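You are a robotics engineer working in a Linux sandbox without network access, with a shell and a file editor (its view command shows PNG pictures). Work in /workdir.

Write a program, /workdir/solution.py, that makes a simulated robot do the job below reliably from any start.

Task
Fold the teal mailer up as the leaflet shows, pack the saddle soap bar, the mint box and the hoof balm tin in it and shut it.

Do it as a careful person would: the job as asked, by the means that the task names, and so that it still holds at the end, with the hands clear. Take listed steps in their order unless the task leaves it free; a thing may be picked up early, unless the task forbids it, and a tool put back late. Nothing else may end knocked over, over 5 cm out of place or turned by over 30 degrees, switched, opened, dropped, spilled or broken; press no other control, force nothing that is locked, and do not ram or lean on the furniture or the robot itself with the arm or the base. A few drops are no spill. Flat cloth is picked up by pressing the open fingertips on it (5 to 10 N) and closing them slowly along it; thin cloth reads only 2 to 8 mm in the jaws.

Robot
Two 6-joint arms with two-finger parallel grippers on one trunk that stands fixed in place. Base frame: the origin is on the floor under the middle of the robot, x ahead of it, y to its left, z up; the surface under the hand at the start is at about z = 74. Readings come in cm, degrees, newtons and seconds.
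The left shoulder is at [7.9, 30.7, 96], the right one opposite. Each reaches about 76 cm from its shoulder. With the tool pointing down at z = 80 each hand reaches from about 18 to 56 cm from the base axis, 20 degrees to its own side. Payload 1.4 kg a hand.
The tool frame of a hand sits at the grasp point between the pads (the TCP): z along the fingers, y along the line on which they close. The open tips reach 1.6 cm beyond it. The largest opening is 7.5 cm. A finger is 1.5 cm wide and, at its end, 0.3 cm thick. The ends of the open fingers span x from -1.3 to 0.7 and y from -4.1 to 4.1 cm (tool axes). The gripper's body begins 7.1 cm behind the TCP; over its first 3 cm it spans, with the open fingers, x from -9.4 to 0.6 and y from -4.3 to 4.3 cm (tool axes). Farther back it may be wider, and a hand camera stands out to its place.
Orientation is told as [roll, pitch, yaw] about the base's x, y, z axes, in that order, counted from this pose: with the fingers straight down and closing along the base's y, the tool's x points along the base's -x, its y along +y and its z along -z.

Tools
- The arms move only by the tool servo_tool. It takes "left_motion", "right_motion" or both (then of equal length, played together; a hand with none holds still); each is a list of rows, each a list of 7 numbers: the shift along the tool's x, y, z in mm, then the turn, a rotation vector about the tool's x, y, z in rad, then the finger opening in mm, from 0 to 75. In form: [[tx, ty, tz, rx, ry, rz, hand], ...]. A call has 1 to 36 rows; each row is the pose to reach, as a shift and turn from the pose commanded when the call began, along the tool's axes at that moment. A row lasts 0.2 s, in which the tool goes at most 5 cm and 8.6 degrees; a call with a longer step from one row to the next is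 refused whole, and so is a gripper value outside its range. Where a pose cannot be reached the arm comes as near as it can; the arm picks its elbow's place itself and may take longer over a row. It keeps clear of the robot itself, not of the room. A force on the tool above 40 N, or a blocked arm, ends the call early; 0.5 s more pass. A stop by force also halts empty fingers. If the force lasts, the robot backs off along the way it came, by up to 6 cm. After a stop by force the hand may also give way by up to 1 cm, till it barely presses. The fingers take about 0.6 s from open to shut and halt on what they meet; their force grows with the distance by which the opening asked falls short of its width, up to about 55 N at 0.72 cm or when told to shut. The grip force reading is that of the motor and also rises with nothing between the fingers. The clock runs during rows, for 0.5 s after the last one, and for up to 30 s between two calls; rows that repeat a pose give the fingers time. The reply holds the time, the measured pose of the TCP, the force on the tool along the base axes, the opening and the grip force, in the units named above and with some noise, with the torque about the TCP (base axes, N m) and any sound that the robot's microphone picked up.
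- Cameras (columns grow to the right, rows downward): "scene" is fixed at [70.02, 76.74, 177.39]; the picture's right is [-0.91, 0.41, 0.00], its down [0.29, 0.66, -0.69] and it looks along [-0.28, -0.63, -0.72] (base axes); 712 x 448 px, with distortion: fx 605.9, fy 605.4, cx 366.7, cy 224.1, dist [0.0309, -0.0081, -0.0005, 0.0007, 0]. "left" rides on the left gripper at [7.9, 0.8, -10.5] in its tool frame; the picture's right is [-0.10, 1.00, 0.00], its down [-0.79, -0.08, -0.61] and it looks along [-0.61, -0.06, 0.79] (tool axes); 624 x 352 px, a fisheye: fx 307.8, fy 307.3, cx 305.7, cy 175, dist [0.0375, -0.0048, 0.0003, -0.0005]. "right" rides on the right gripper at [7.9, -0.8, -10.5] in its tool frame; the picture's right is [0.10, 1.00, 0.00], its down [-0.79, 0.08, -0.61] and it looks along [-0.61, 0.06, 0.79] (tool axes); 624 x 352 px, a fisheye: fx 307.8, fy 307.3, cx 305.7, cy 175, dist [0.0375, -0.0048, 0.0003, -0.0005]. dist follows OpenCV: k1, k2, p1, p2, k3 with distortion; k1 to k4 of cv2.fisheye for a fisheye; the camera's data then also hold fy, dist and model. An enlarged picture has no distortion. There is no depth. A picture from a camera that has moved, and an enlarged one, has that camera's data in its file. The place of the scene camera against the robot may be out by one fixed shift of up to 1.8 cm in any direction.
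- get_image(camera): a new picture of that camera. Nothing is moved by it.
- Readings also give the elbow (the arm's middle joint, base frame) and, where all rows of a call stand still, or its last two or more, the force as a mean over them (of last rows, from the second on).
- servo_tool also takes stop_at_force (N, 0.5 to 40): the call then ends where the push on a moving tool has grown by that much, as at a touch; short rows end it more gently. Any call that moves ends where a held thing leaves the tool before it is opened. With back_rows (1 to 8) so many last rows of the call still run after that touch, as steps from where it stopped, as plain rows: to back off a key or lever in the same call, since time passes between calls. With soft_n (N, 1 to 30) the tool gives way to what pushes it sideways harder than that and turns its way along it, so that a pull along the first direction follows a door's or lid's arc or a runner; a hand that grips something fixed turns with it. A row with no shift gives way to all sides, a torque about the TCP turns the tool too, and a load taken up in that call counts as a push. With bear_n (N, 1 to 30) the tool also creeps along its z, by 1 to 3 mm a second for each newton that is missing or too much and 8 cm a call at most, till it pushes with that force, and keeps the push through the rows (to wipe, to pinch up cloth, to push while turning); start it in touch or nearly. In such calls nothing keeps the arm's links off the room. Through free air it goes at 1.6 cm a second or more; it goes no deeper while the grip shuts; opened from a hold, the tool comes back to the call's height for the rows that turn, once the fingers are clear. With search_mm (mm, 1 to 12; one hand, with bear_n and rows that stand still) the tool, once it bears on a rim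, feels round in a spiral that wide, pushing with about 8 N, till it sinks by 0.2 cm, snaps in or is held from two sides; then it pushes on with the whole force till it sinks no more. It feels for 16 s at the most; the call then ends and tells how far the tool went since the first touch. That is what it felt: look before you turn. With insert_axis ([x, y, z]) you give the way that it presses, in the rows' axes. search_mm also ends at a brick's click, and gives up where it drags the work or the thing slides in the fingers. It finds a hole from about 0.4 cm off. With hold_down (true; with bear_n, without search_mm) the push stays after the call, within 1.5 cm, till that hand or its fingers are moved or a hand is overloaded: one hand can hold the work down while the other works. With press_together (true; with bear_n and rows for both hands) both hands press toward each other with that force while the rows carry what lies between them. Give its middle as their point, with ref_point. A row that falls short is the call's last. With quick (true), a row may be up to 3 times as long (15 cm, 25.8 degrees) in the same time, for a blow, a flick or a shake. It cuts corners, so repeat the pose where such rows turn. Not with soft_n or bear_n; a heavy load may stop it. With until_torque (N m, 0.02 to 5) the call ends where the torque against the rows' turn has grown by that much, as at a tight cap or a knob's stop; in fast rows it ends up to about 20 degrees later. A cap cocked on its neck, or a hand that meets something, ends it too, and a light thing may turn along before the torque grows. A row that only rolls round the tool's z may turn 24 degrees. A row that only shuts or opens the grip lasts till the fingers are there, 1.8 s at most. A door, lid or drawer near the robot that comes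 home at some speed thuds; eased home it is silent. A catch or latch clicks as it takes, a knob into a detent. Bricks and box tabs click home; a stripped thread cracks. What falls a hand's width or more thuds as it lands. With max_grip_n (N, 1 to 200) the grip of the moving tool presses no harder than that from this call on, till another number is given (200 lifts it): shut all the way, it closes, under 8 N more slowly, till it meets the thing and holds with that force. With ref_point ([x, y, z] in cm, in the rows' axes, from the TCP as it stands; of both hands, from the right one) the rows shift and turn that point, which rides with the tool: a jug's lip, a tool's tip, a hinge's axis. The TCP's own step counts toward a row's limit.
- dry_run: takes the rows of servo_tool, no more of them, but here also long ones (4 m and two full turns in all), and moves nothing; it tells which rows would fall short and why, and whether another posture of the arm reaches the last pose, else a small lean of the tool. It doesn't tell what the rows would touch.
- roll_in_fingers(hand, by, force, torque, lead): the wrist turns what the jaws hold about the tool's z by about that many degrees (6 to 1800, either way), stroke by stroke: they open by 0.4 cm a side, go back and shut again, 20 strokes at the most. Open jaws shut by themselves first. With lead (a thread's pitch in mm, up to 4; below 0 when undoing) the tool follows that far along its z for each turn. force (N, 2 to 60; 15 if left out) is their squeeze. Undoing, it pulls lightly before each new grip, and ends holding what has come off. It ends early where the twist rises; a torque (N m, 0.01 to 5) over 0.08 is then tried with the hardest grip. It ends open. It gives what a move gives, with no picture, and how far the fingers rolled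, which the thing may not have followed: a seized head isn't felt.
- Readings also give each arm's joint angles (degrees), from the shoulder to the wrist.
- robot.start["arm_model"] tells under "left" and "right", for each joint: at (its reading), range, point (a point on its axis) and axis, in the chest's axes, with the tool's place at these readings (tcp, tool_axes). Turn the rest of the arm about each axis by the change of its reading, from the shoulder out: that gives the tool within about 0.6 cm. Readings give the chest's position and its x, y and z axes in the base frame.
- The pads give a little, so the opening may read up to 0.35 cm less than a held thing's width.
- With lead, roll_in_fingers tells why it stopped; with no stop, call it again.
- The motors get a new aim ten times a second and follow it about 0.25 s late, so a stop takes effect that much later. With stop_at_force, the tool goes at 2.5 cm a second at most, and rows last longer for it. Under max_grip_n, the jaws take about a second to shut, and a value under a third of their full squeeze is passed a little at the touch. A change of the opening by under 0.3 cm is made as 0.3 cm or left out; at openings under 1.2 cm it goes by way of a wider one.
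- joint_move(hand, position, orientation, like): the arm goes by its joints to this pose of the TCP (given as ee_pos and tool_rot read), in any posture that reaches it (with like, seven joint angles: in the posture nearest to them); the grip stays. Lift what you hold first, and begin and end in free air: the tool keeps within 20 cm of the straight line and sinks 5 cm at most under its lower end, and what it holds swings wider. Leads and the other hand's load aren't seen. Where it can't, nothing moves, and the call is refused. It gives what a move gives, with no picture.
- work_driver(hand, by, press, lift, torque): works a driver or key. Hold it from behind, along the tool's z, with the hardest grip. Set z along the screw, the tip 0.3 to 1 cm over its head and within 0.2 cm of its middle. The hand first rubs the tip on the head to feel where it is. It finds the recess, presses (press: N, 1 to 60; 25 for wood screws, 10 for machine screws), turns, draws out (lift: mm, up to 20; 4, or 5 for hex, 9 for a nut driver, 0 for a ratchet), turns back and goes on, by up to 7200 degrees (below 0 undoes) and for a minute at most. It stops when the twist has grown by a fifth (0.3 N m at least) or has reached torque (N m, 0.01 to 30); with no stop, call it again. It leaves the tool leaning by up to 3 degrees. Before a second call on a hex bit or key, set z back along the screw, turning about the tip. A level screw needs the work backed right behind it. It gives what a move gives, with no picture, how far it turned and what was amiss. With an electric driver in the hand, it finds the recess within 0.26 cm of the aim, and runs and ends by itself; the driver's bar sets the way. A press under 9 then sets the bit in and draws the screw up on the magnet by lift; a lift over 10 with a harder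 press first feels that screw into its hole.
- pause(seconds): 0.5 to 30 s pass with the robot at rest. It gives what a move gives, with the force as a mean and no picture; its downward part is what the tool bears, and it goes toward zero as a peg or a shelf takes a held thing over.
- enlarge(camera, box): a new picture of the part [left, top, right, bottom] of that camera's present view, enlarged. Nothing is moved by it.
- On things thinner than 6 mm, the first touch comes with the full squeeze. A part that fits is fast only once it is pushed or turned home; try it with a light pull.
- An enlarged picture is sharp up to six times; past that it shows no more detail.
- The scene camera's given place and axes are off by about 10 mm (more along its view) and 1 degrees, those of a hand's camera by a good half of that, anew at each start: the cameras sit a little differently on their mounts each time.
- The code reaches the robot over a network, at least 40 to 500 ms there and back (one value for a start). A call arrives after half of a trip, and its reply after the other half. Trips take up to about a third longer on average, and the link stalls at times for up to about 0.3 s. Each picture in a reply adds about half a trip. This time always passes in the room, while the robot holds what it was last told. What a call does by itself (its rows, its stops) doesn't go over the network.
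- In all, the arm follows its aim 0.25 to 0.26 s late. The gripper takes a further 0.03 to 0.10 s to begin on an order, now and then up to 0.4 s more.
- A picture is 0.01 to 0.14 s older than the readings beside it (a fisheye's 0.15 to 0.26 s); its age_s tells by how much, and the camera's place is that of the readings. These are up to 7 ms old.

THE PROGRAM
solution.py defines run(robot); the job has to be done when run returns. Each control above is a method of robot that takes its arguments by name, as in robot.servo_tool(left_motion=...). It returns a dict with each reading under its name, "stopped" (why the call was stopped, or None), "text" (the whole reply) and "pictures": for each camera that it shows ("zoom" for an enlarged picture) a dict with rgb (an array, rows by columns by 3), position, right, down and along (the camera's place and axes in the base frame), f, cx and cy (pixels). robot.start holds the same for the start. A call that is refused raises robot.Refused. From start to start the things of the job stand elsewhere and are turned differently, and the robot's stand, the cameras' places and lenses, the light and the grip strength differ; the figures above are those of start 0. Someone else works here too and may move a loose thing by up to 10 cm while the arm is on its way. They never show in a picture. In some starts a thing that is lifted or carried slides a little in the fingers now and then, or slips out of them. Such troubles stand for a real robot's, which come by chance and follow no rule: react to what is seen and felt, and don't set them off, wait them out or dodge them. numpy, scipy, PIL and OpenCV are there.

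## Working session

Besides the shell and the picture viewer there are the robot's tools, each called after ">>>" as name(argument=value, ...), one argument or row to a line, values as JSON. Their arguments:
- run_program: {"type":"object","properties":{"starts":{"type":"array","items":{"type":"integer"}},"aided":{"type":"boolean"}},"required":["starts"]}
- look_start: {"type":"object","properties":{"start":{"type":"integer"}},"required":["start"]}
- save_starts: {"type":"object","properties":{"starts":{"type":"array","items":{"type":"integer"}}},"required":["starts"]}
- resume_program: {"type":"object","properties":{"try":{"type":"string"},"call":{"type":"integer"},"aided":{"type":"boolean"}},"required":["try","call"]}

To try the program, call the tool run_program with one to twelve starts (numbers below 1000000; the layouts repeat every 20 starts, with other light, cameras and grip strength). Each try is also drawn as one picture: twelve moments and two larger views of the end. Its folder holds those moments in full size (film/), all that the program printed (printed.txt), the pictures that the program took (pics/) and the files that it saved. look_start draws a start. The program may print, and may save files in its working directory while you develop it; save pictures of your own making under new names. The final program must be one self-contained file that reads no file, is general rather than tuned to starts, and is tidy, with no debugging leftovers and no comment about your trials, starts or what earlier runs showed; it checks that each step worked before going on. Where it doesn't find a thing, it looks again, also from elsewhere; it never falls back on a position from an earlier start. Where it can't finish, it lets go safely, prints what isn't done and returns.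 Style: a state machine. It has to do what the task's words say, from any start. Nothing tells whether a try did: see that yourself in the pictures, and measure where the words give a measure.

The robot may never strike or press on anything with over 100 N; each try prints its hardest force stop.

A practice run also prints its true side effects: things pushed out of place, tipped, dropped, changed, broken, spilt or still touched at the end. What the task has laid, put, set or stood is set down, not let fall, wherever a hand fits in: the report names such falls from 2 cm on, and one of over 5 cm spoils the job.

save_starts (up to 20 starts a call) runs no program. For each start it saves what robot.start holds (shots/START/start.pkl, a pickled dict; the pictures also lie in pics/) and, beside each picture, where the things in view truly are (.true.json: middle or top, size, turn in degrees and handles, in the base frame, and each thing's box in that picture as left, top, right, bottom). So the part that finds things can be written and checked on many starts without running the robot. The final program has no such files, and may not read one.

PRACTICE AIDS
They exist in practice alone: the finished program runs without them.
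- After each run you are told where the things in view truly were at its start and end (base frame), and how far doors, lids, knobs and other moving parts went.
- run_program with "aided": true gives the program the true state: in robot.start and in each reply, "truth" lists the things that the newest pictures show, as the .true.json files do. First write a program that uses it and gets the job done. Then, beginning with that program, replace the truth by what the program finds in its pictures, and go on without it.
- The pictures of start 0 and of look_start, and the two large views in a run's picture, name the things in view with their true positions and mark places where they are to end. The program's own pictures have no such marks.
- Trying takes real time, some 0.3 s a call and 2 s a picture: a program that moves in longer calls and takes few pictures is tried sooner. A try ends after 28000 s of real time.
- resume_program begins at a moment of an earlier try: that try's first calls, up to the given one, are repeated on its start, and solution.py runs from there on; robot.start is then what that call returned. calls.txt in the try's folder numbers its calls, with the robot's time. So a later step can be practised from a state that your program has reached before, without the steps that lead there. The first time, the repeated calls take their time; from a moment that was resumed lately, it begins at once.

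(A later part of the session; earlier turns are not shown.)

```bash
cd /workdir; ls; ls src dev; cat dev/g17.py; cat dev/f2.py
```

```text
dev
pics
runs
shots
solution.py
src
start0
view
dev:
build.py
dry.py
e1.py
e2.py
e3.py
e4.py
e5.py
e6.py
e7.py
e8.py
e9.py
f1.py
f2.py
g1.py
g10.py
g11.py
g12.py
g13.py
g14.py
g15.py
g16.py
g17.py
g2.py
g3.py
g4.py
g5.py
g6.py
g7.py
g8.py
g9.py
hooks.py
k1.py
kin0.py
lab.py
last.sh
lib0.py
montage.py
reach.py
rect.py
rig1.py
rig2.py
vis0.py
x0.py
x1.py

src:
a_base.py
b_model.py
c_rig.py
d_moves.py
(033,034) PLATFORM keep-out really: x<17.3 for z<85 (camera centre x>=19.6 or z>=87.7), arm base columns r 6.5. A cut row ends the call and the commanded pose stays there -> rig must re-sync (plan: joint_move to standby after a Setback).
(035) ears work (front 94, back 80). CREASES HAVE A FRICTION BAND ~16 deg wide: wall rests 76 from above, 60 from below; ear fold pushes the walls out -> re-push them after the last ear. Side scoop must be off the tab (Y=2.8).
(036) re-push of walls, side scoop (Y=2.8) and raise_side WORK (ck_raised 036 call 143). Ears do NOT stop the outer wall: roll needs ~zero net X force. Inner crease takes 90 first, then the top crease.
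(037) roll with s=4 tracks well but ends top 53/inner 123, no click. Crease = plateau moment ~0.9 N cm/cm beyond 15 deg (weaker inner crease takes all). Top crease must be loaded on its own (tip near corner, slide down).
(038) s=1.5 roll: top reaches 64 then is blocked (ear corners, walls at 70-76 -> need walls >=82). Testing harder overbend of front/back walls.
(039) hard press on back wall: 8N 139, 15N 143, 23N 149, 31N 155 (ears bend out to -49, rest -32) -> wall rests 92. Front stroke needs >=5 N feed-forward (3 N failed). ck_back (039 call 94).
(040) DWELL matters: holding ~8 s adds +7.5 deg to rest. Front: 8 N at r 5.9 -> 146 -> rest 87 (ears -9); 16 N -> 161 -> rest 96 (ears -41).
@logged
def run(robot):
    x=X(robot); x.look('',{'back':38,'front':18}); x.let_go('left',5); x.hold('left',16.5,0); tr=dict(at=(2,0,3),half=14)
    x.bend_back_wall('right'); x.look('back',{'back':88},**tr)
    x.go('right',Pose(vec(17,-4,12),tool(45,(-25,5)),0),Pose(vec(4,-12,9),tool(90,(0,8)),0)); x.look('',**tr)
    x.bend_front_wall('right'); x.go('right',Pose(vec(20,-7,12),tool(0,(-40,0)),0)); x.look('front',{'front':88},**tr); x.save('walls')
    x.let_go('left',10); x.hold('left',3,0,20,above=9); x.look('held',**tr)
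    x.fold_ear('right','front'); x.look('',{'right front ear':90,'front':72},**tr)
    x.fold_ear('right','back'); x.look('',{'right back ear':90,'back':72},**tr)
    x.right_back_wall('right'); x.look('',{'back':88},**tr); x.right_front_wall('right');  x.look('',{'front':88},**tr); x.save('upright'); tr=dict(at=(9,0,4),half=14)
    x.go('right',Pose(vec(22,0,8),tool(0,(-30,20)),4)); x.scoop_side('right'); x.look('',{'right inner':12},**tr)
    if x.mailer['right inner']<5: return
    x.raise_side('right'); x.look('',{'right outer':47,'right top':15,'right inner':15},**tr); x.save('raised'); x.trace=dict(at=(7,0,4),half=9)
    x.roll_side('right'); x.look('',{'right outer':90,'right top':90,'right inner':90},**tr); x.save('rolled')
def standby(): return Pose(vec(25,-6,18),tool(),0.)
class X(Moves):
    """experiment context: the mailer is followed by truth plus the calibration's offset"""
    def __init__(s,robot):
        rig,more=restore(robot); super().__init__(rig,Mailer(more['m'])); s.spy=rig.robot; t=s.spy.mailer(); s.trace=None
        s.off=more.get('off') or {k:s.mailer[k]-t[k] for k in ('x','y','yaw')}
    def look(s,tag='',assume=None,**kw):
        t=s.spy.snap(tag,**kw)
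        if globals().get('DRY'): s.mailer=s.mailer.but(assume or {}); CARDS['m']=s.mailer
        else: s.mailer=t.but({k:t[k]+s.off[k] for k in s.off})
    def go(s,hand,*poses,**o):
        super().go(hand,*poses,**o)
        if s.trace is not None and (np.abs(poses[-1].push).max()>0 or s.trace.get('all')):
            s.spy.snap(f'{hand[0]}{s.where(hand).round(1)} e{(s.where(hand)-poses[-1].tip).round(1)} g{s.rig.at(hand).gap:.2f}/{s.rig.reply.get(hand+"_finger_force",0):.0f}',**{k:v for k,v in s.trace.items() if k not in('all','tip')})
            if s.trace.get('tip'): tipzoom(s,hand,s.trace['tip']); print('#tip')
    def save(s,name): save(name,s.rig,m=s.mailer.values,off=s.off)
def tipzoom(x,h,half=30):
    a=x.rig.hands[h]; p=a.seat[1].T@(a.pose.at-a.seat[0]); off=np.hypot(*p[:2]); u,v=vec(306,175)+308*p[:2]/off*np.arctan2(off,p[2])
    x.spy.enlarge(camera=h,box=[int(u-half*1.5),int(v-half),int(u+half*1.5),int(v+half)])
```

```bash
cd /workdir; cat src/a_base.py src/c_rig.py
```

```text
"""Folds the teal mailer, packs the soap, the mint box and the tin in it and shuts it.

Lengths are in cm, angles in degrees, forces in N. The mailer's frame has its origin on the table
under the middle of the base, X to the right, Y toward the lid and Z up.
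"""
from collections import namedtuple

import cv2
import numpy as np
from scipy.optimize import least_squares
from scipy.spatial.transform import Rotation

TABLE = 74.0
HANDS = ('left', 'right')
SIDE = {'left': -1, 'right': 1}
OTHER = {'left': 'right', 'right': 'left'}
EX, EY, EZ = np.eye(3)


class Setback(Exception):
    """A step did not work out; it may be tried again after a new look."""


# ---------------------------------------------------------------- geometry

def vec(*values):
    return np.array(values, float)


def unit(v):
    return np.asarray(v, float) / (np.linalg.norm(v, axis=-1, keepdims=True) + 1e-12)


def sind(angle):
    return np.sin(np.radians(angle))


def cosd(angle):
    return np.cos(np.radians(angle))


def wrap(angle, period=360):
    return (angle + period / 2) % period - period / 2


def rotvec(v):
    return Rotation.from_rotvec(v, degrees=True).as_matrix()


def logrot(R):
    return Rotation.from_matrix(R).as_rotvec(degrees=True)


def rot(axis, angle):
    return rotvec(np.multiply.outer(angle, axis))


DOWN = np.diag([-1.0, 1.0, -1.0])


def tool(yaw=0.0, lean=(0.0, 0.0)):
    """Attitude in the mailer's frame. At yaw 0 the camera is at the front and the fingers close
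    along X; lean tells by how many degrees the tips then point toward X and Y."""
    return rotvec([lean[1], -lean[0], 0]) @ rot(EZ, yaw + 90) @ DOWN


# ---------------------------------------------------------------- arms

JOINT_LOW = vec(-148, -88, 2, -88, 2, -118)
JOINT_HIGH = vec(173, 118, 175, 88, 178, 118)
STIFFNESS = np.radians(vec(80, 80, 80, 10, 10, 10))     # N m per degree
DEAD_BAND = vec(0.38, 1.15, 0.87, 0.85, 0.9, 0.9)       # by so much friction holds a joint back
DROOP = vec(0, 0.1, 0.14, 0.1, 0, 0)
BACKLASH = vec(0.2, 0.12, 0.06, 0.1, 0.1, 0.08)
UPPER_ARM, FOREARM, WRIST_LINK, HAND_LINK = 26.4, vec(24.5, 0, 6), 7.4, vec(4.4, 0, 16.63)
LINK_MASSES = vec(1.3, 1.0, 0.45, 0.4, 0.6)
FLANGE = np.array([[0, 0, 1.0], [0, 1, 0], [-1, 0, 0]])
TIP = vec(0, 0, 1.6)

Chain = namedtuple('Chain', 'tcp R origins axes')


def arm_base(side):
    return vec(6, -30 * side, 96)


def forward(side, q):
    """The tool's pose and each joint's origin and axis for angles q (..., 6)."""
    q1, q2, q3, q4, q5, q6 = np.moveaxis(np.asarray(q, float), -1, 0)
    R1 = rot(EZ, side * q1)
    R3 = R1 @ rot(EY, q2 + q3 - 90)
    R4 = R3 @ rot(EY, q4)
    R5 = R4 @ rot(EZ, -side * (q5 - 90))
    R = R5 @ rot(EX, side * q6) @ FLANGE
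    shoulder = arm_base(side) + 2 * R1[..., 0]
    elbow = shoulder + UPPER_ARM * (R1 @ rot(EY, q2))[..., 2]
    knuckle = elbow + R3 @ FOREARM
    wrist = knuckle + WRIST_LINK * R4[..., 0]
    origins = [shoulder - 2 * R1[..., 0], shoulder, elbow, knuckle, wrist, wrist]
    axes = [side * R1[..., 2], R1[..., 1], R1[..., 1], R1[..., 1], -side * R4[..., 2], side * R5[..., 0]]
    return Chain(wrist + R @ HAND_LINK, R, np.stack(origins, -2), np.stack(axes, -2))


def inverse(side, tcp, R):
    """Joint angles for a pose of the tool, and their least distance from a limit (below 0: out of reach)."""
    wrist = tcp - R @ HAND_LINK - arm_base(side)
    swing = np.degrees(np.arctan2(wrist[1], wrist[0]))
    pitch, yaw, roll = Rotation.from_matrix(rot(EZ, -swing) @ R @ FLANGE.T).as_euler('YZX', degrees=True)
    out = np.hypot(*wrist[:2]) - 2 - WRIST_LINK * cosd(pitch)
    up = wrist[2] + WRIST_LINK * sind(pitch)
    span, fore = np.hypot(out, up), np.linalg.norm(FOREARM)

    def corner(a, b, c):
        return np.degrees(np.arccos(np.clip((a * a + b * b - c * c) / (2 * a * b), -1, 1)))

    q2 = 90 - np.degrees(np.arctan2(up, out)) - corner(UPPER_ARM, span, fore)
    q3 = 180 - corner(UPPER_ARM, fore, span) + np.degrees(np.arctan2(FOREARM[2], FOREARM[0]))
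    q = vec(side * swing, q2, q3, pitch - q2 - q3 + 90, 90 - side * yaw, side * roll)
    return q, min((q - JOINT_LOW).min(), (JOINT_HIGH - q).min(), 4 * (UPPER_ARM + fore - span - 0.5))


def joint_torques(chain, point, force):
    """N m at each joint for a force at a point."""
    return (chain.axes * np.cross(point - chain.origins, force)).sum(-1) / 100


def weight_torques(chain):
    _, shoulder, elbow, knuckle, wrist, _ = chain.origins
    centres = [(shoulder + elbow) / 2, (elbow + knuckle) / 2, knuckle, wrist, wrist + 8 * chain.R[:, 2]]
    return sum(joint_torques(chain, centre, -9.81 * mass * EZ) * (np.arange(6) <= last)
               for centre, mass, last in zip(centres, LINK_MASSES, (1, 2, 2, 3, 5)))


class Arm:
    """What lies between an arm's readings and its true pose: joint offsets, sag and the camera's seat."""

    PRIOR = np.r_[np.zeros(6), 0, 0.1, 0.3, 0.3, 0.3, 0, np.zeros(6)]
    SPREAD = np.r_[1, 1, 1.5, 3, 3, 3, 1e-3, 0.15, 0.3, 0.5, 0.5, 1e-3, 0.4, 0.4, 0.4, 0.7, 0.7, 0.7]

    def __init__(self, hand, start):
        self.side = SIDE[hand]
        self.errors = self.PRIOR.copy()
        chain, picture = forward(self.side, read_joints(start, hand)), start['pictures'][hand]
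        self.seat = chain.R.T @ (picture['position'] - chain.tcp), chain.R.T @ picture_axes(picture)

    def deviation(self, q, lead):
        sag = self.errors[6:12] * weight_torques(forward(self.side, q))
        return self.errors[:6] + sag - BACKLASH * lead / DEAD_BAND

    def camera(self, q_true):
        chain = forward(self.side, q_true)
        position, axes = self.seat[0] + self.errors[12:15], self.seat[1] @ rotvec(self.errors[15:])
        return chain.tcp + chain.R @ position, chain.R @ axes


def read_joints(reply, hand):
    return np.array(reply[hand + '_joint angles'], float)[[0, 1, 3, 4, 5, 6]]


def picture_axes(picture):
    return Rotation.from_matrix(np.stack([picture[k] for k in ('right', 'down', 'along')], 1)).as_matrix()




# ---------------------------------------------------------------- motion

Pose = namedtuple('Pose', 'tip R gap push at', defaults=(0.0, np.zeros(3), TIP))
Pose.__doc__ = """Place of the point between the fingertips, attitude, opening, and the push on the work
with the point of the tool where it acts."""

ROW_SHIFT, ROW_TURN, ROWS_IN_CALL = 4.8, 8.2, 36


def between(a, b, part):
    R = rotvec(part * logrot(b.R @ a.R.T)) @ a.R
    return Pose(a.tip + part * (b.tip - a.tip), R, *(x + part * (y - x) for x, y in zip(a[2:], b[2:])))


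def turn_between(a, b):
    return np.linalg.norm(logrot(a @ b.T))


class Hand(Arm):
    """Turns wanted poses and pushes into aims for the soft, sticky joints."""

    def __init__(self, hand, start):
        super().__init__(hand, start)
        self.name = hand
        self.take_over(start, min(start[hand + '_finger_gap'], 7.5))

    def take_over(self, reply, gap):
        """Goes on from where the arm is read to be, as at the start and after a stop."""
        R = Rotation.from_euler('xyz', reply[self.name + '_tool_rot'], degrees=True).as_matrix() @ DOWN
        self.aim, self.lead = (vec(*reply[self.name + '_ee_pos']), R), np.zeros(6)
        self.pose = self.measured(reply)._replace(gap=gap)
        self.q = self.joints(self.pose)[0]

    def measured(self, reply):
        q = read_joints(reply, self.name)
        chain = forward(self.side, q + self.deviation(q, self.lead))
        return Pose(chain.tcp + chain.R @ TIP, chain.R, reply[self.name + '_finger_gap'])

    def joints(self, pose):
        return inverse(self.side, pose.tip - pose.R @ TIP, pose.R)

    def reaches(self, *poses, margin=6):
        return all(self.joints(pose)[1] >= margin for pose in poses)

    def aim_at(self, pose):
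        q = self.joints(pose)[0]
        self.lead = np.clip(self.lead + 6 * (q - self.q), -DEAD_BAND, DEAD_BAND)
        self.q, self.pose = q, pose
        chain = forward(self.side, q)
        give = joint_torques(chain, chain.tcp + chain.R @ pose.at, pose.push) / STIFFNESS
        return np.clip(q - self.deviation(q, self.lead) + self.lead - DROOP + give, JOINT_LOW, JOINT_HIGH)

    def row(self, tcp, R, gap):
        start, axes = self.aim
        return [*map(float, np.r_[10 * axes.T @ (tcp - start), np.radians(logrot(axes.T @ R))]),
                float(np.clip(10 * gap, 0, 75))]


class Rig:
    """Both arms and their cameras."""

    def __init__(self, robot):
        self.robot, self.reply = robot, robot.start
        self.hands = {hand: Hand(hand, robot.start) for hand in HANDS}
        self.sounds = []

    def move(self, paths, speed=2.5, turn=5.0, rest=0, **options):
        """Takes each hand through its poses, in straight lines and in step with the other hand.
        speed and turn are per row of 0.2 s; rest rows at the end let the arm catch up."""
        legs = max(map(len, paths.values()))
        paths = {hand: [self.hands[hand].pose, *path] + path[-1:] * (legs - len(path)) for hand, path in paths.items()}
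        steps = {hand: [] for hand in paths}
        for leg in range(legs):
            ends = {hand: path[leg:leg + 2] for hand, path in paths.items()}
            count = int(np.ceil(max(max(np.linalg.norm(b.tip - a.tip) / speed, turn_between(a.R, b.R) / turn,
                                        np.linalg.norm(b.push - a.push) / 2.5, abs(b.gap - a.gap) / speed / 2, 0.5)
                                    for a, b in ends.values())))
            for hand, (a, b) in ends.items():
                steps[hand] += [between(a, b, (i + 1) / count) for i in range(count)]
        self.play({hand: poses + poses[-1:] * rest for hand, poses in steps.items()}, **options)

    def play(self, steps, **options):
        if not all(self.hands[hand].reaches(*poses, margin=-1) for hand, poses in steps.items()):
            raise Setback('a pose is out of reach')
        rows, last = [], {hand: self.hands[hand].aim for hand in steps}
        for poses in zip(*steps.values()):
            aims = {hand: forward(SIDE[hand], self.hands[hand].aim_at(pose))[:2] for hand, pose in zip(steps, poses)}
            count = 1 + int(max(max(np.linalg.norm(tcp - last[hand][0]) / ROW_SHIFT,
                                    turn_between(R, last[hand][1]) / ROW_TURN) for hand, (tcp, R) in aims.items()))
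            rows += [{hand: between(Pose(*last[hand], pose.gap), Pose(*aims[hand], pose.gap), (i + 1) / count)[:3]
                      for hand, pose in zip(steps, poses)} for i in range(count)]
            last = aims
        for first in range(0, len(rows), ROWS_IN_CALL):
            self.send(rows[first:first + ROWS_IN_CALL], options)

    def send(self, rows, options):
        motions = {hand + '_motion': [self.hands[hand].row(*row[hand]) for row in rows] for hand in rows[0]}
        self.note(self.robot.servo_tool(**motions, **options))
        trouble = self.reply['stopped'] or ('short by' in self.reply['text'] and 'an arm fell short')
        for hand, (tcp, R, gap) in rows[-1].items():
            self.hands[hand].aim = tcp, R
            if trouble:
                self.hands[hand].take_over(self.reply, gap)
        if trouble:
            raise Setback(trouble)

    def note(self, reply):
        self.reply = reply
        self.sounds += [line for line in reply['text'].splitlines() if 'click' in line.lower()]

    def wait(self, seconds=0.5):
        self.note(self.robot.pause(seconds=seconds))

    def at(self, hand):
        return self.hands[hand].measured(self.reply)

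    def view(self, hand, picture=None):
        picture = picture or self.robot.get_image(camera=hand)['pictures'][hand]
        arm = self.hands[hand]
        R = picture_axes(picture) @ arm.seat[1].T
        q = inverse(arm.side, picture['position'] - R @ arm.seat[0], R)[0]
        return View(hand, picture, q, arm.lead, arm.camera(q + arm.deviation(q, arm.lead)))
```

```bash
cd /workdir; cat src/d_moves.py
```

```text
# ---------------------------------------------------------------- strokes

NO_PUSH = np.zeros(3)
OUTER_PAD = vec(0, -3.75, 1.6)
STRADDLE = tool(90, (-30, 0))
SET_TIME = 7        # s for which a crease is held bent, so that it springs back less


def swing(out, up, angle):
    """A flap's direction and its normal, once it is turned by angle from out toward up."""
    return cosd(angle) * out + sind(angle) * up, cosd(angle) * up - sind(angle) * out


def steps(first, last, step):
    return np.linspace(first, last, 1 + int(np.ceil(abs(last - first) / step)))


class Moves:
    """The strokes that fold the card. Their poses are told in the mailer's frame as for the right hand,
    by the place of the tool's point that does the work, and are mirrored for the left hand."""

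    def __init__(self, rig, mailer):
        self.rig, self.mailer = rig, mailer

    def placed(self, hand, pose, mailer=None):
        mailer, side = mailer or self.mailer, SIDE[hand]
        mirror, at = vec(side, 1, 1), pose.at * vec(1, side, 1)
        R = mailer.R @ (mirror[:, None] * pose.R * vec(1, side, 1))
        return Pose(mailer.world(mirror * pose.tip) - R @ (at - TIP), R, pose.gap, mailer.R @ (mirror * pose.push), at)

    def go(self, hand, *poses, **options):
        self.rig.move({hand: [self.placed(hand, pose) for pose in poses]}, **options)

    def where(self, hand):
        pose = self.rig.at(hand)
        return self.mailer.local(pose.tip + pose.R @ (self.rig.hands[hand].pose.at - TIP)) * vec(SIDE[hand], 1, 1)

    def hold(self, hand, x, y, force=20, above=5, gap=6):
        """Presses both fingertips on card that lies flat."""
        def pose(z, push=0):
            return Pose(vec(x, y, z), STRADDLE, gap, -push * EZ)

        self.go(hand, pose(above))
        self.go(hand, pose(1.2), pose(0.4), pose(0.4, force), speed=1.2, rest=1)

    def let_go(self, hand, rise=5):
        pose = self.rig.hands[hand].pose._replace(push=NO_PUSH)
        self.rig.move({hand: [pose, pose._replace(tip=pose.tip + rise * EZ)]})

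    def drag(self, spot, R, gap, goal):
        """Slides the mailer to goal under both hands' fingertips."""
        def poses(z, push=0, mailer=None):
            return {hand: self.placed(hand, Pose(vec(*spot, z), R, gap, -push * EZ), mailer) for hand in HANDS}

        def run(*stages, **options):
            self.rig.move({hand: [stage[hand] for stage in stages] for hand in HANDS}, **options)

        run(poses(5), rest=1)
        run(poses(1.2), poses(CARD), poses(CARD, 5), speed=1, rest=1)
        start, end = poses(CARD, 5), poses(CARD, 5, goal)
        pull = {hand: 2.5 * unit(end[hand].tip - start[hand].tip) for hand in HANDS}
        run(*({hand: stage[hand]._replace(push=stage[hand].push + pull[hand]) for hand in HANDS}
              for stage in (start, end)), poses(CARD, 3, goal), speed=0.7, turn=2, rest=2)
        self.mailer = goal
        run(poses(CARD), poses(5), speed=1.5)

    def scoop(self, hand, hinge, out, length, R, peak, gap=4.0):
        """Presses a pad against a flat flap's cut edge and carries that edge up along its arc."""
        def pose(place, push=NO_PUSH):
            return Pose(place, R, gap, push, TIP + np.sign(out @ R[:, 1]) * gap / 2 * EY)

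        edge = hinge + length * out
        landing = edge + 0.7 * out
        self.go(hand, pose(landing + 4 * EZ))
        self.go(hand, pose(landing + EZ), pose(landing + 0.2 * EZ), pose(landing + 0.2 * EZ, -3 * EZ),
                speed=0.6, rest=2)
        floor = self.where(hand)[2] * EZ
        self.go(hand, pose(edge + floor, -2 * out - 3 * EZ), pose(edge + floor, -8 * out - 3 * EZ), speed=0.3, rest=2)
        arc = []
        for angle in steps(0, peak, 4):
            along, normal = swing(out, EZ, angle)
            arc.append(pose(hinge + floor + length * along, -6 * along + min(angle / 20, 1) * normal))
        self.go(hand, *arc, speed=0.4, rest=2)
        self.go(hand, pose(arc[-1].tip), pose(landing + 0.7 * out + arc[-1].tip[2] * EZ), speed=1)

    def scoop_wing(self, hand):
        self.scoop(hand, vec(WING_HINGE, 17.4, 0), EX, WING_END - WING_HINGE, tool(0, (-8, 10)), 40, gap=7.5)

    def scoop_side(self, hand):
        self.scoop(hand, vec(15.96, 2.8, 0), EX, INNER_END - 15.96, tool(0, (-12, 20)), 60)

    @staticmethod
    def shovel(hinge, angle, push=0.0, x=6.8):
        """The lower pad under the lid, which is raised by angle about the crease at Y = hinge."""
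        along, normal = swing(EY, EZ, angle)
        R = rot(EX, angle / 2) @ tool(0, (-70 - min(angle / 6, 5), 0))
        return Pose(vec(x, hinge, 0.3) + (13.3 - hinge) * along, R, 7.5, push * normal, OUTER_PAD)

    def slide_under_lid(self, hand):
        start, end = self.shovel(0, 0, x=14.5), self.shovel(0, 0, x=6.5)
        self.go(hand, Pose(vec(18, 14, 6), tool(0, (-35, 5)), 7.5), start._replace(tip=start.tip + vec(1, 0, 4)))
        self.go(hand, start, start._replace(push=-EZ), speed=1, rest=1)
        self.go(hand, end._replace(push=-EZ - 2 * EX), speed=0.7, rest=1)

    def tip_base(self, hand):
        """With the front wall held down, raises all the rest and so breaks the front crease."""
        self.go(hand, *(self.shovel(-HALF_DEPTH, angle, min(angle / 4, 2)) for angle in steps(0, 56, 4)),
                speed=1.4, rest=2)
        self.go(hand, *(self.shovel(-HALF_DEPTH, angle) for angle in steps(56, 0, 7)), speed=2.4)

    def raise_back_wall(self, hand):
        self.go(hand, *(self.shovel(HALF_DEPTH, angle, min(angle / 2, 3.5)) for angle in steps(0, 80, 5)),
                speed=0.8, rest=2)
        self.go(hand, *(self.shovel(HALF_DEPTH, angle) for angle in steps(80, 30, 10)),
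                self.shovel(HALF_DEPTH, 30, x=17), speed=1.4)

    @staticmethod
    def behind_back_wall(angle, push=0.0, x=7.0, clear=0.0):
        along, normal = swing(EY, EZ, angle)
        reach, skin = np.interp(angle, (100, 140), (7, 5.8)), np.interp(angle, (100, 150), (0.8, 0.25))
        R = rot(EX, np.interp(angle, (40, 80), (16, 0))) @ tool(0, (-np.interp(angle, (70, 110, 150), (74, 60, 30)), 0))
        return Pose(vec(x, HALF_DEPTH, CARD / 2) + reach * along - (skin + clear) * normal, R, 0, push * normal)

    def bend_back_wall(self, hand, press=20):
        """Pushes the raised back wall over from behind and presses it down till the crease has set."""
        rest, pose = self.mailer['back'], self.behind_back_wall
        self.go(hand, pose(rest, 0, 17, 1.3), rest=1)
        self.go(hand, pose(rest, 0, 7, 1.3), speed=1.2)
        self.go(hand, *(pose(angle, 3.2) for angle in steps(rest, 140, 7)), pose(149, press), speed=0.9)
        self.rig.wait(SET_TIME)
        self.go(hand, *map(pose, steps(145, 75, 12)), pose(75, 0, 17), speed=1.5)

    def right_back_wall(self, hand):
        """Pushes the back wall upright again after the ears have tipped it out."""
        start, pose = self.mailer['back'] - 8, self.behind_back_wall
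        self.go(hand, pose(start, 0, 17, 1), pose(start, 0, 7, 1))
        self.go(hand, pose(85, 0.5), pose(97, 1.2), speed=0.8, rest=2)
        self.go(hand, pose(75), pose(75, 0, 17), speed=1.5)

    def bend_front_wall(self, hand, press=12):
        """Takes the raised edge on the finger's side, then bends the wall over with the tip till it has set."""
        hinge, rest = vec(-3.5, -HALF_DEPTH, CARD / 2), min(self.mailer['front'], 70)

        def pose(angle, push=5.2):
            along, normal = swing(-EY, EZ, angle)
            if angle < 80:
                place, push = hinge + (FRONT_END - HALF_DEPTH) * along - vec(0, 0.65, 2), 0.6 * push * EY
            else:
                place = hinge + 4.6 * along - np.interp(angle, (100, 150), (0.5, 0.25)) * normal
                push = push * swing(-EY, EZ, angle - 10)[1]
            return Pose(np.maximum(place, vec(-99, -99, 0.3)), tool(90, (-18, 8)), 0, push)

        first, last = pose(rest, 0), pose(72, 0)
        self.go(hand, first._replace(tip=first.tip + vec(0, -1.2, 3)), first._replace(tip=first.tip - 1.2 * EY),
                speed=1.2, rest=1)
        self.go(hand, first, *map(pose, steps(rest, 140, 6)), speed=0.7, rest=2)
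        self.go(hand, pose(149, press), speed=0.7)
        self.rig.wait(SET_TIME)
        self.go(hand, *(pose(angle, 0) for angle in steps(146, 72, 12)), last._replace(tip=last.tip + 6 * EZ),
                speed=1.2)

    def right_front_wall(self, hand):
        """Pushes the front wall upright again after the ears have tipped it out."""
        def pose(angle, push=0.0, away=0.0):
            along, normal = swing(-EY, EZ, angle)
            place = vec(7.8 + away, -HALF_DEPTH, CARD / 2) + 4 * along - 1.1 * normal
            return Pose(place, tool(0, (-61, 0)), 0, push * normal)

        start = self.mailer['front'] - 15
        self.go(hand, pose(start, 0, 6), pose(start))
        self.go(hand, pose(80, 0.5), pose(100, 2), speed=0.8, rest=2)
        self.go(hand, pose(70), pose(70, 0, 9), speed=1.5)

    def fold_ear(self, hand, wall):
        """Circles the ear's hinge with the fingertip, low down, where the push tips the wall least."""
        back = 1 if wall == 'back' else -1
        up, inward = swing(back * EY, EZ, self.mailer[wall])
        hinge = vec(EAR_HINGE, back * HALF_DEPTH, CARD / 2) + 2.0 * up
        rest = min(self.mailer[f'{hand} {wall} ear'], 40)

        def pose(angle, push=0.0, away=0.0):
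            along, normal = swing(EX, inward, angle)
            R = rot(EZ, -np.interp(angle, (40, 130), (0, 20 + 20 * back))) @ tool(0, (-61, 0))
            return Pose(hinge + 3.2 * along - 0.6 * normal - away * R[:, 2], R, 0, push * normal)

        self.go(hand, pose(rest - 35, 0, 5))
        self.go(hand, pose(rest - 35), speed=1.5, rest=1)
        self.go(hand, *(pose(angle, 1.6) for angle in steps(rest - 10, 160 + 8 * back, 12)), speed=0.8)
        self.rig.wait(SET_TIME / 2)
        self.go(hand, *map(pose, steps(150, 65, 20)), pose(65, 0, 8), speed=1.5)

    @staticmethod
    def side_wall(outer, inner, reach):
        """The point on the inner wall's underside at reach from its hinge, and the way into the card there,
        with the outer wall at the angle outer and the inner one at the angle inner to the table."""
        along, normal = swing(EX, EZ, inner)
        corner = (vec(HALF_WIDTH, 0, CARD / 2) + (TOP_HINGE - HALF_WIDTH) * swing(EX, EZ, outer)[0]
                  + (INNER_HINGE - TOP_HINGE) * swing(EX, EZ, max(0.72 * outer + 0.28 * inner, min(inner - 50, 180)))[0])
        return corner + reach * along - CARD / 2 * normal, normal

    def raise_side(self, hand):
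        """Slides the lower finger under the scooped inner wall and stands the side up against the ears."""
        def pose(outer, inner, push=0.0, away=0.0):
            place, normal = self.side_wall(outer, inner, 3.8)
            R = rot(EY, 68) @ tool(0, (0, 12))
            return Pose(np.maximum(place + vec(away, 0, 0), vec(-99, -99, 0.3)), R, 7.5, push * normal, OUTER_PAD)

        start = pose(0, 0, away=3.6)
        self.go(hand, start._replace(tip=start.tip + 4 * EZ))
        self.go(hand, start, start._replace(push=-EZ), speed=1, rest=1)
        self.go(hand, pose(0, 0)._replace(push=-EZ - 2 * EX), speed=0.7, rest=1)
        self.go(hand, *(pose(angle, 1.15 * angle, min(angle / 10, 1.5)) for angle in steps(5, 90, 8)),
                pose(90, 130, 2), pose(90, 150, 2.5), speed=1.1, rest=2)
        self.go(hand, pose(90, 110), pose(70, 90), pose(45, 70), pose(45, 70, away=5), speed=2)

    def roll_side(self, hand):
        """One fingertip leads the inner wall over and down while the other holds the outer wall up."""
        def pose(outer, inner, load=1.0, away=0.0):
            place = self.side_wall(outer, inner, np.interp(inner, (200, 225, 250, 270), (1.5, 2.3, 3.6, 4.6)))[0]
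            lean = min((270 - inner) / 2, 60)
            gap = (HALF_WIDTH + CARD / 2 - place[0]) / cosd(lean) if inner >= 150 else 3.4
            push = vec(np.interp(inner, (100, 150, 180, 225, 270), (-1.3, 0, 0.7, 0.7, -0.7)), 0,
                       np.interp(inner, (115, 150, 225, 270), (0, -6, -7, -10)))
            return Pose(place + away * EX, rot(EY, lean) @ tool(0, (0, 18)), gap, load * push, TIP + gap / 2 * EY)

        self.go(hand, pose(48, 75, 0, 4), rest=1)
        self.go(hand, pose(48, 75, 0), pose(70, 95), pose(89, 115), speed=1.2, rest=2)
        self.go(hand, *(pose(90, inner) for inner in steps(122, 150, 8)), speed=0.6, turn=4, rest=2)
        self.go(hand, *(pose(90, inner) for inner in steps(155, 185, 8)), speed=0.6, turn=4, rest=2)
        self.go(hand, *(pose(90, inner) for inner in steps(190, 215, 8)), speed=0.6, turn=4, rest=2)
        self.go(hand, *(pose(90, inner) for inner in steps(220, 240, 8)), speed=0.6, turn=4, rest=2)
        self.go(hand, *(pose(90, inner) for inner in steps(245, 262, 8)), speed=0.6, turn=4, rest=2)
        self.go(hand, pose(90, 270)._replace(gap=0.7), rest=4)
        self.go(hand, pose(90, 270, 2.2)._replace(gap=0.7), rest=4)
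        loose = pose(90, 270, 0)._replace(tip=vec(EAR_HINGE, 0, 2.4), gap=3.5, at=TIP)
        self.go(hand, loose, loose._replace(tip=loose.tip + 7 * EZ), speed=1.5)
```

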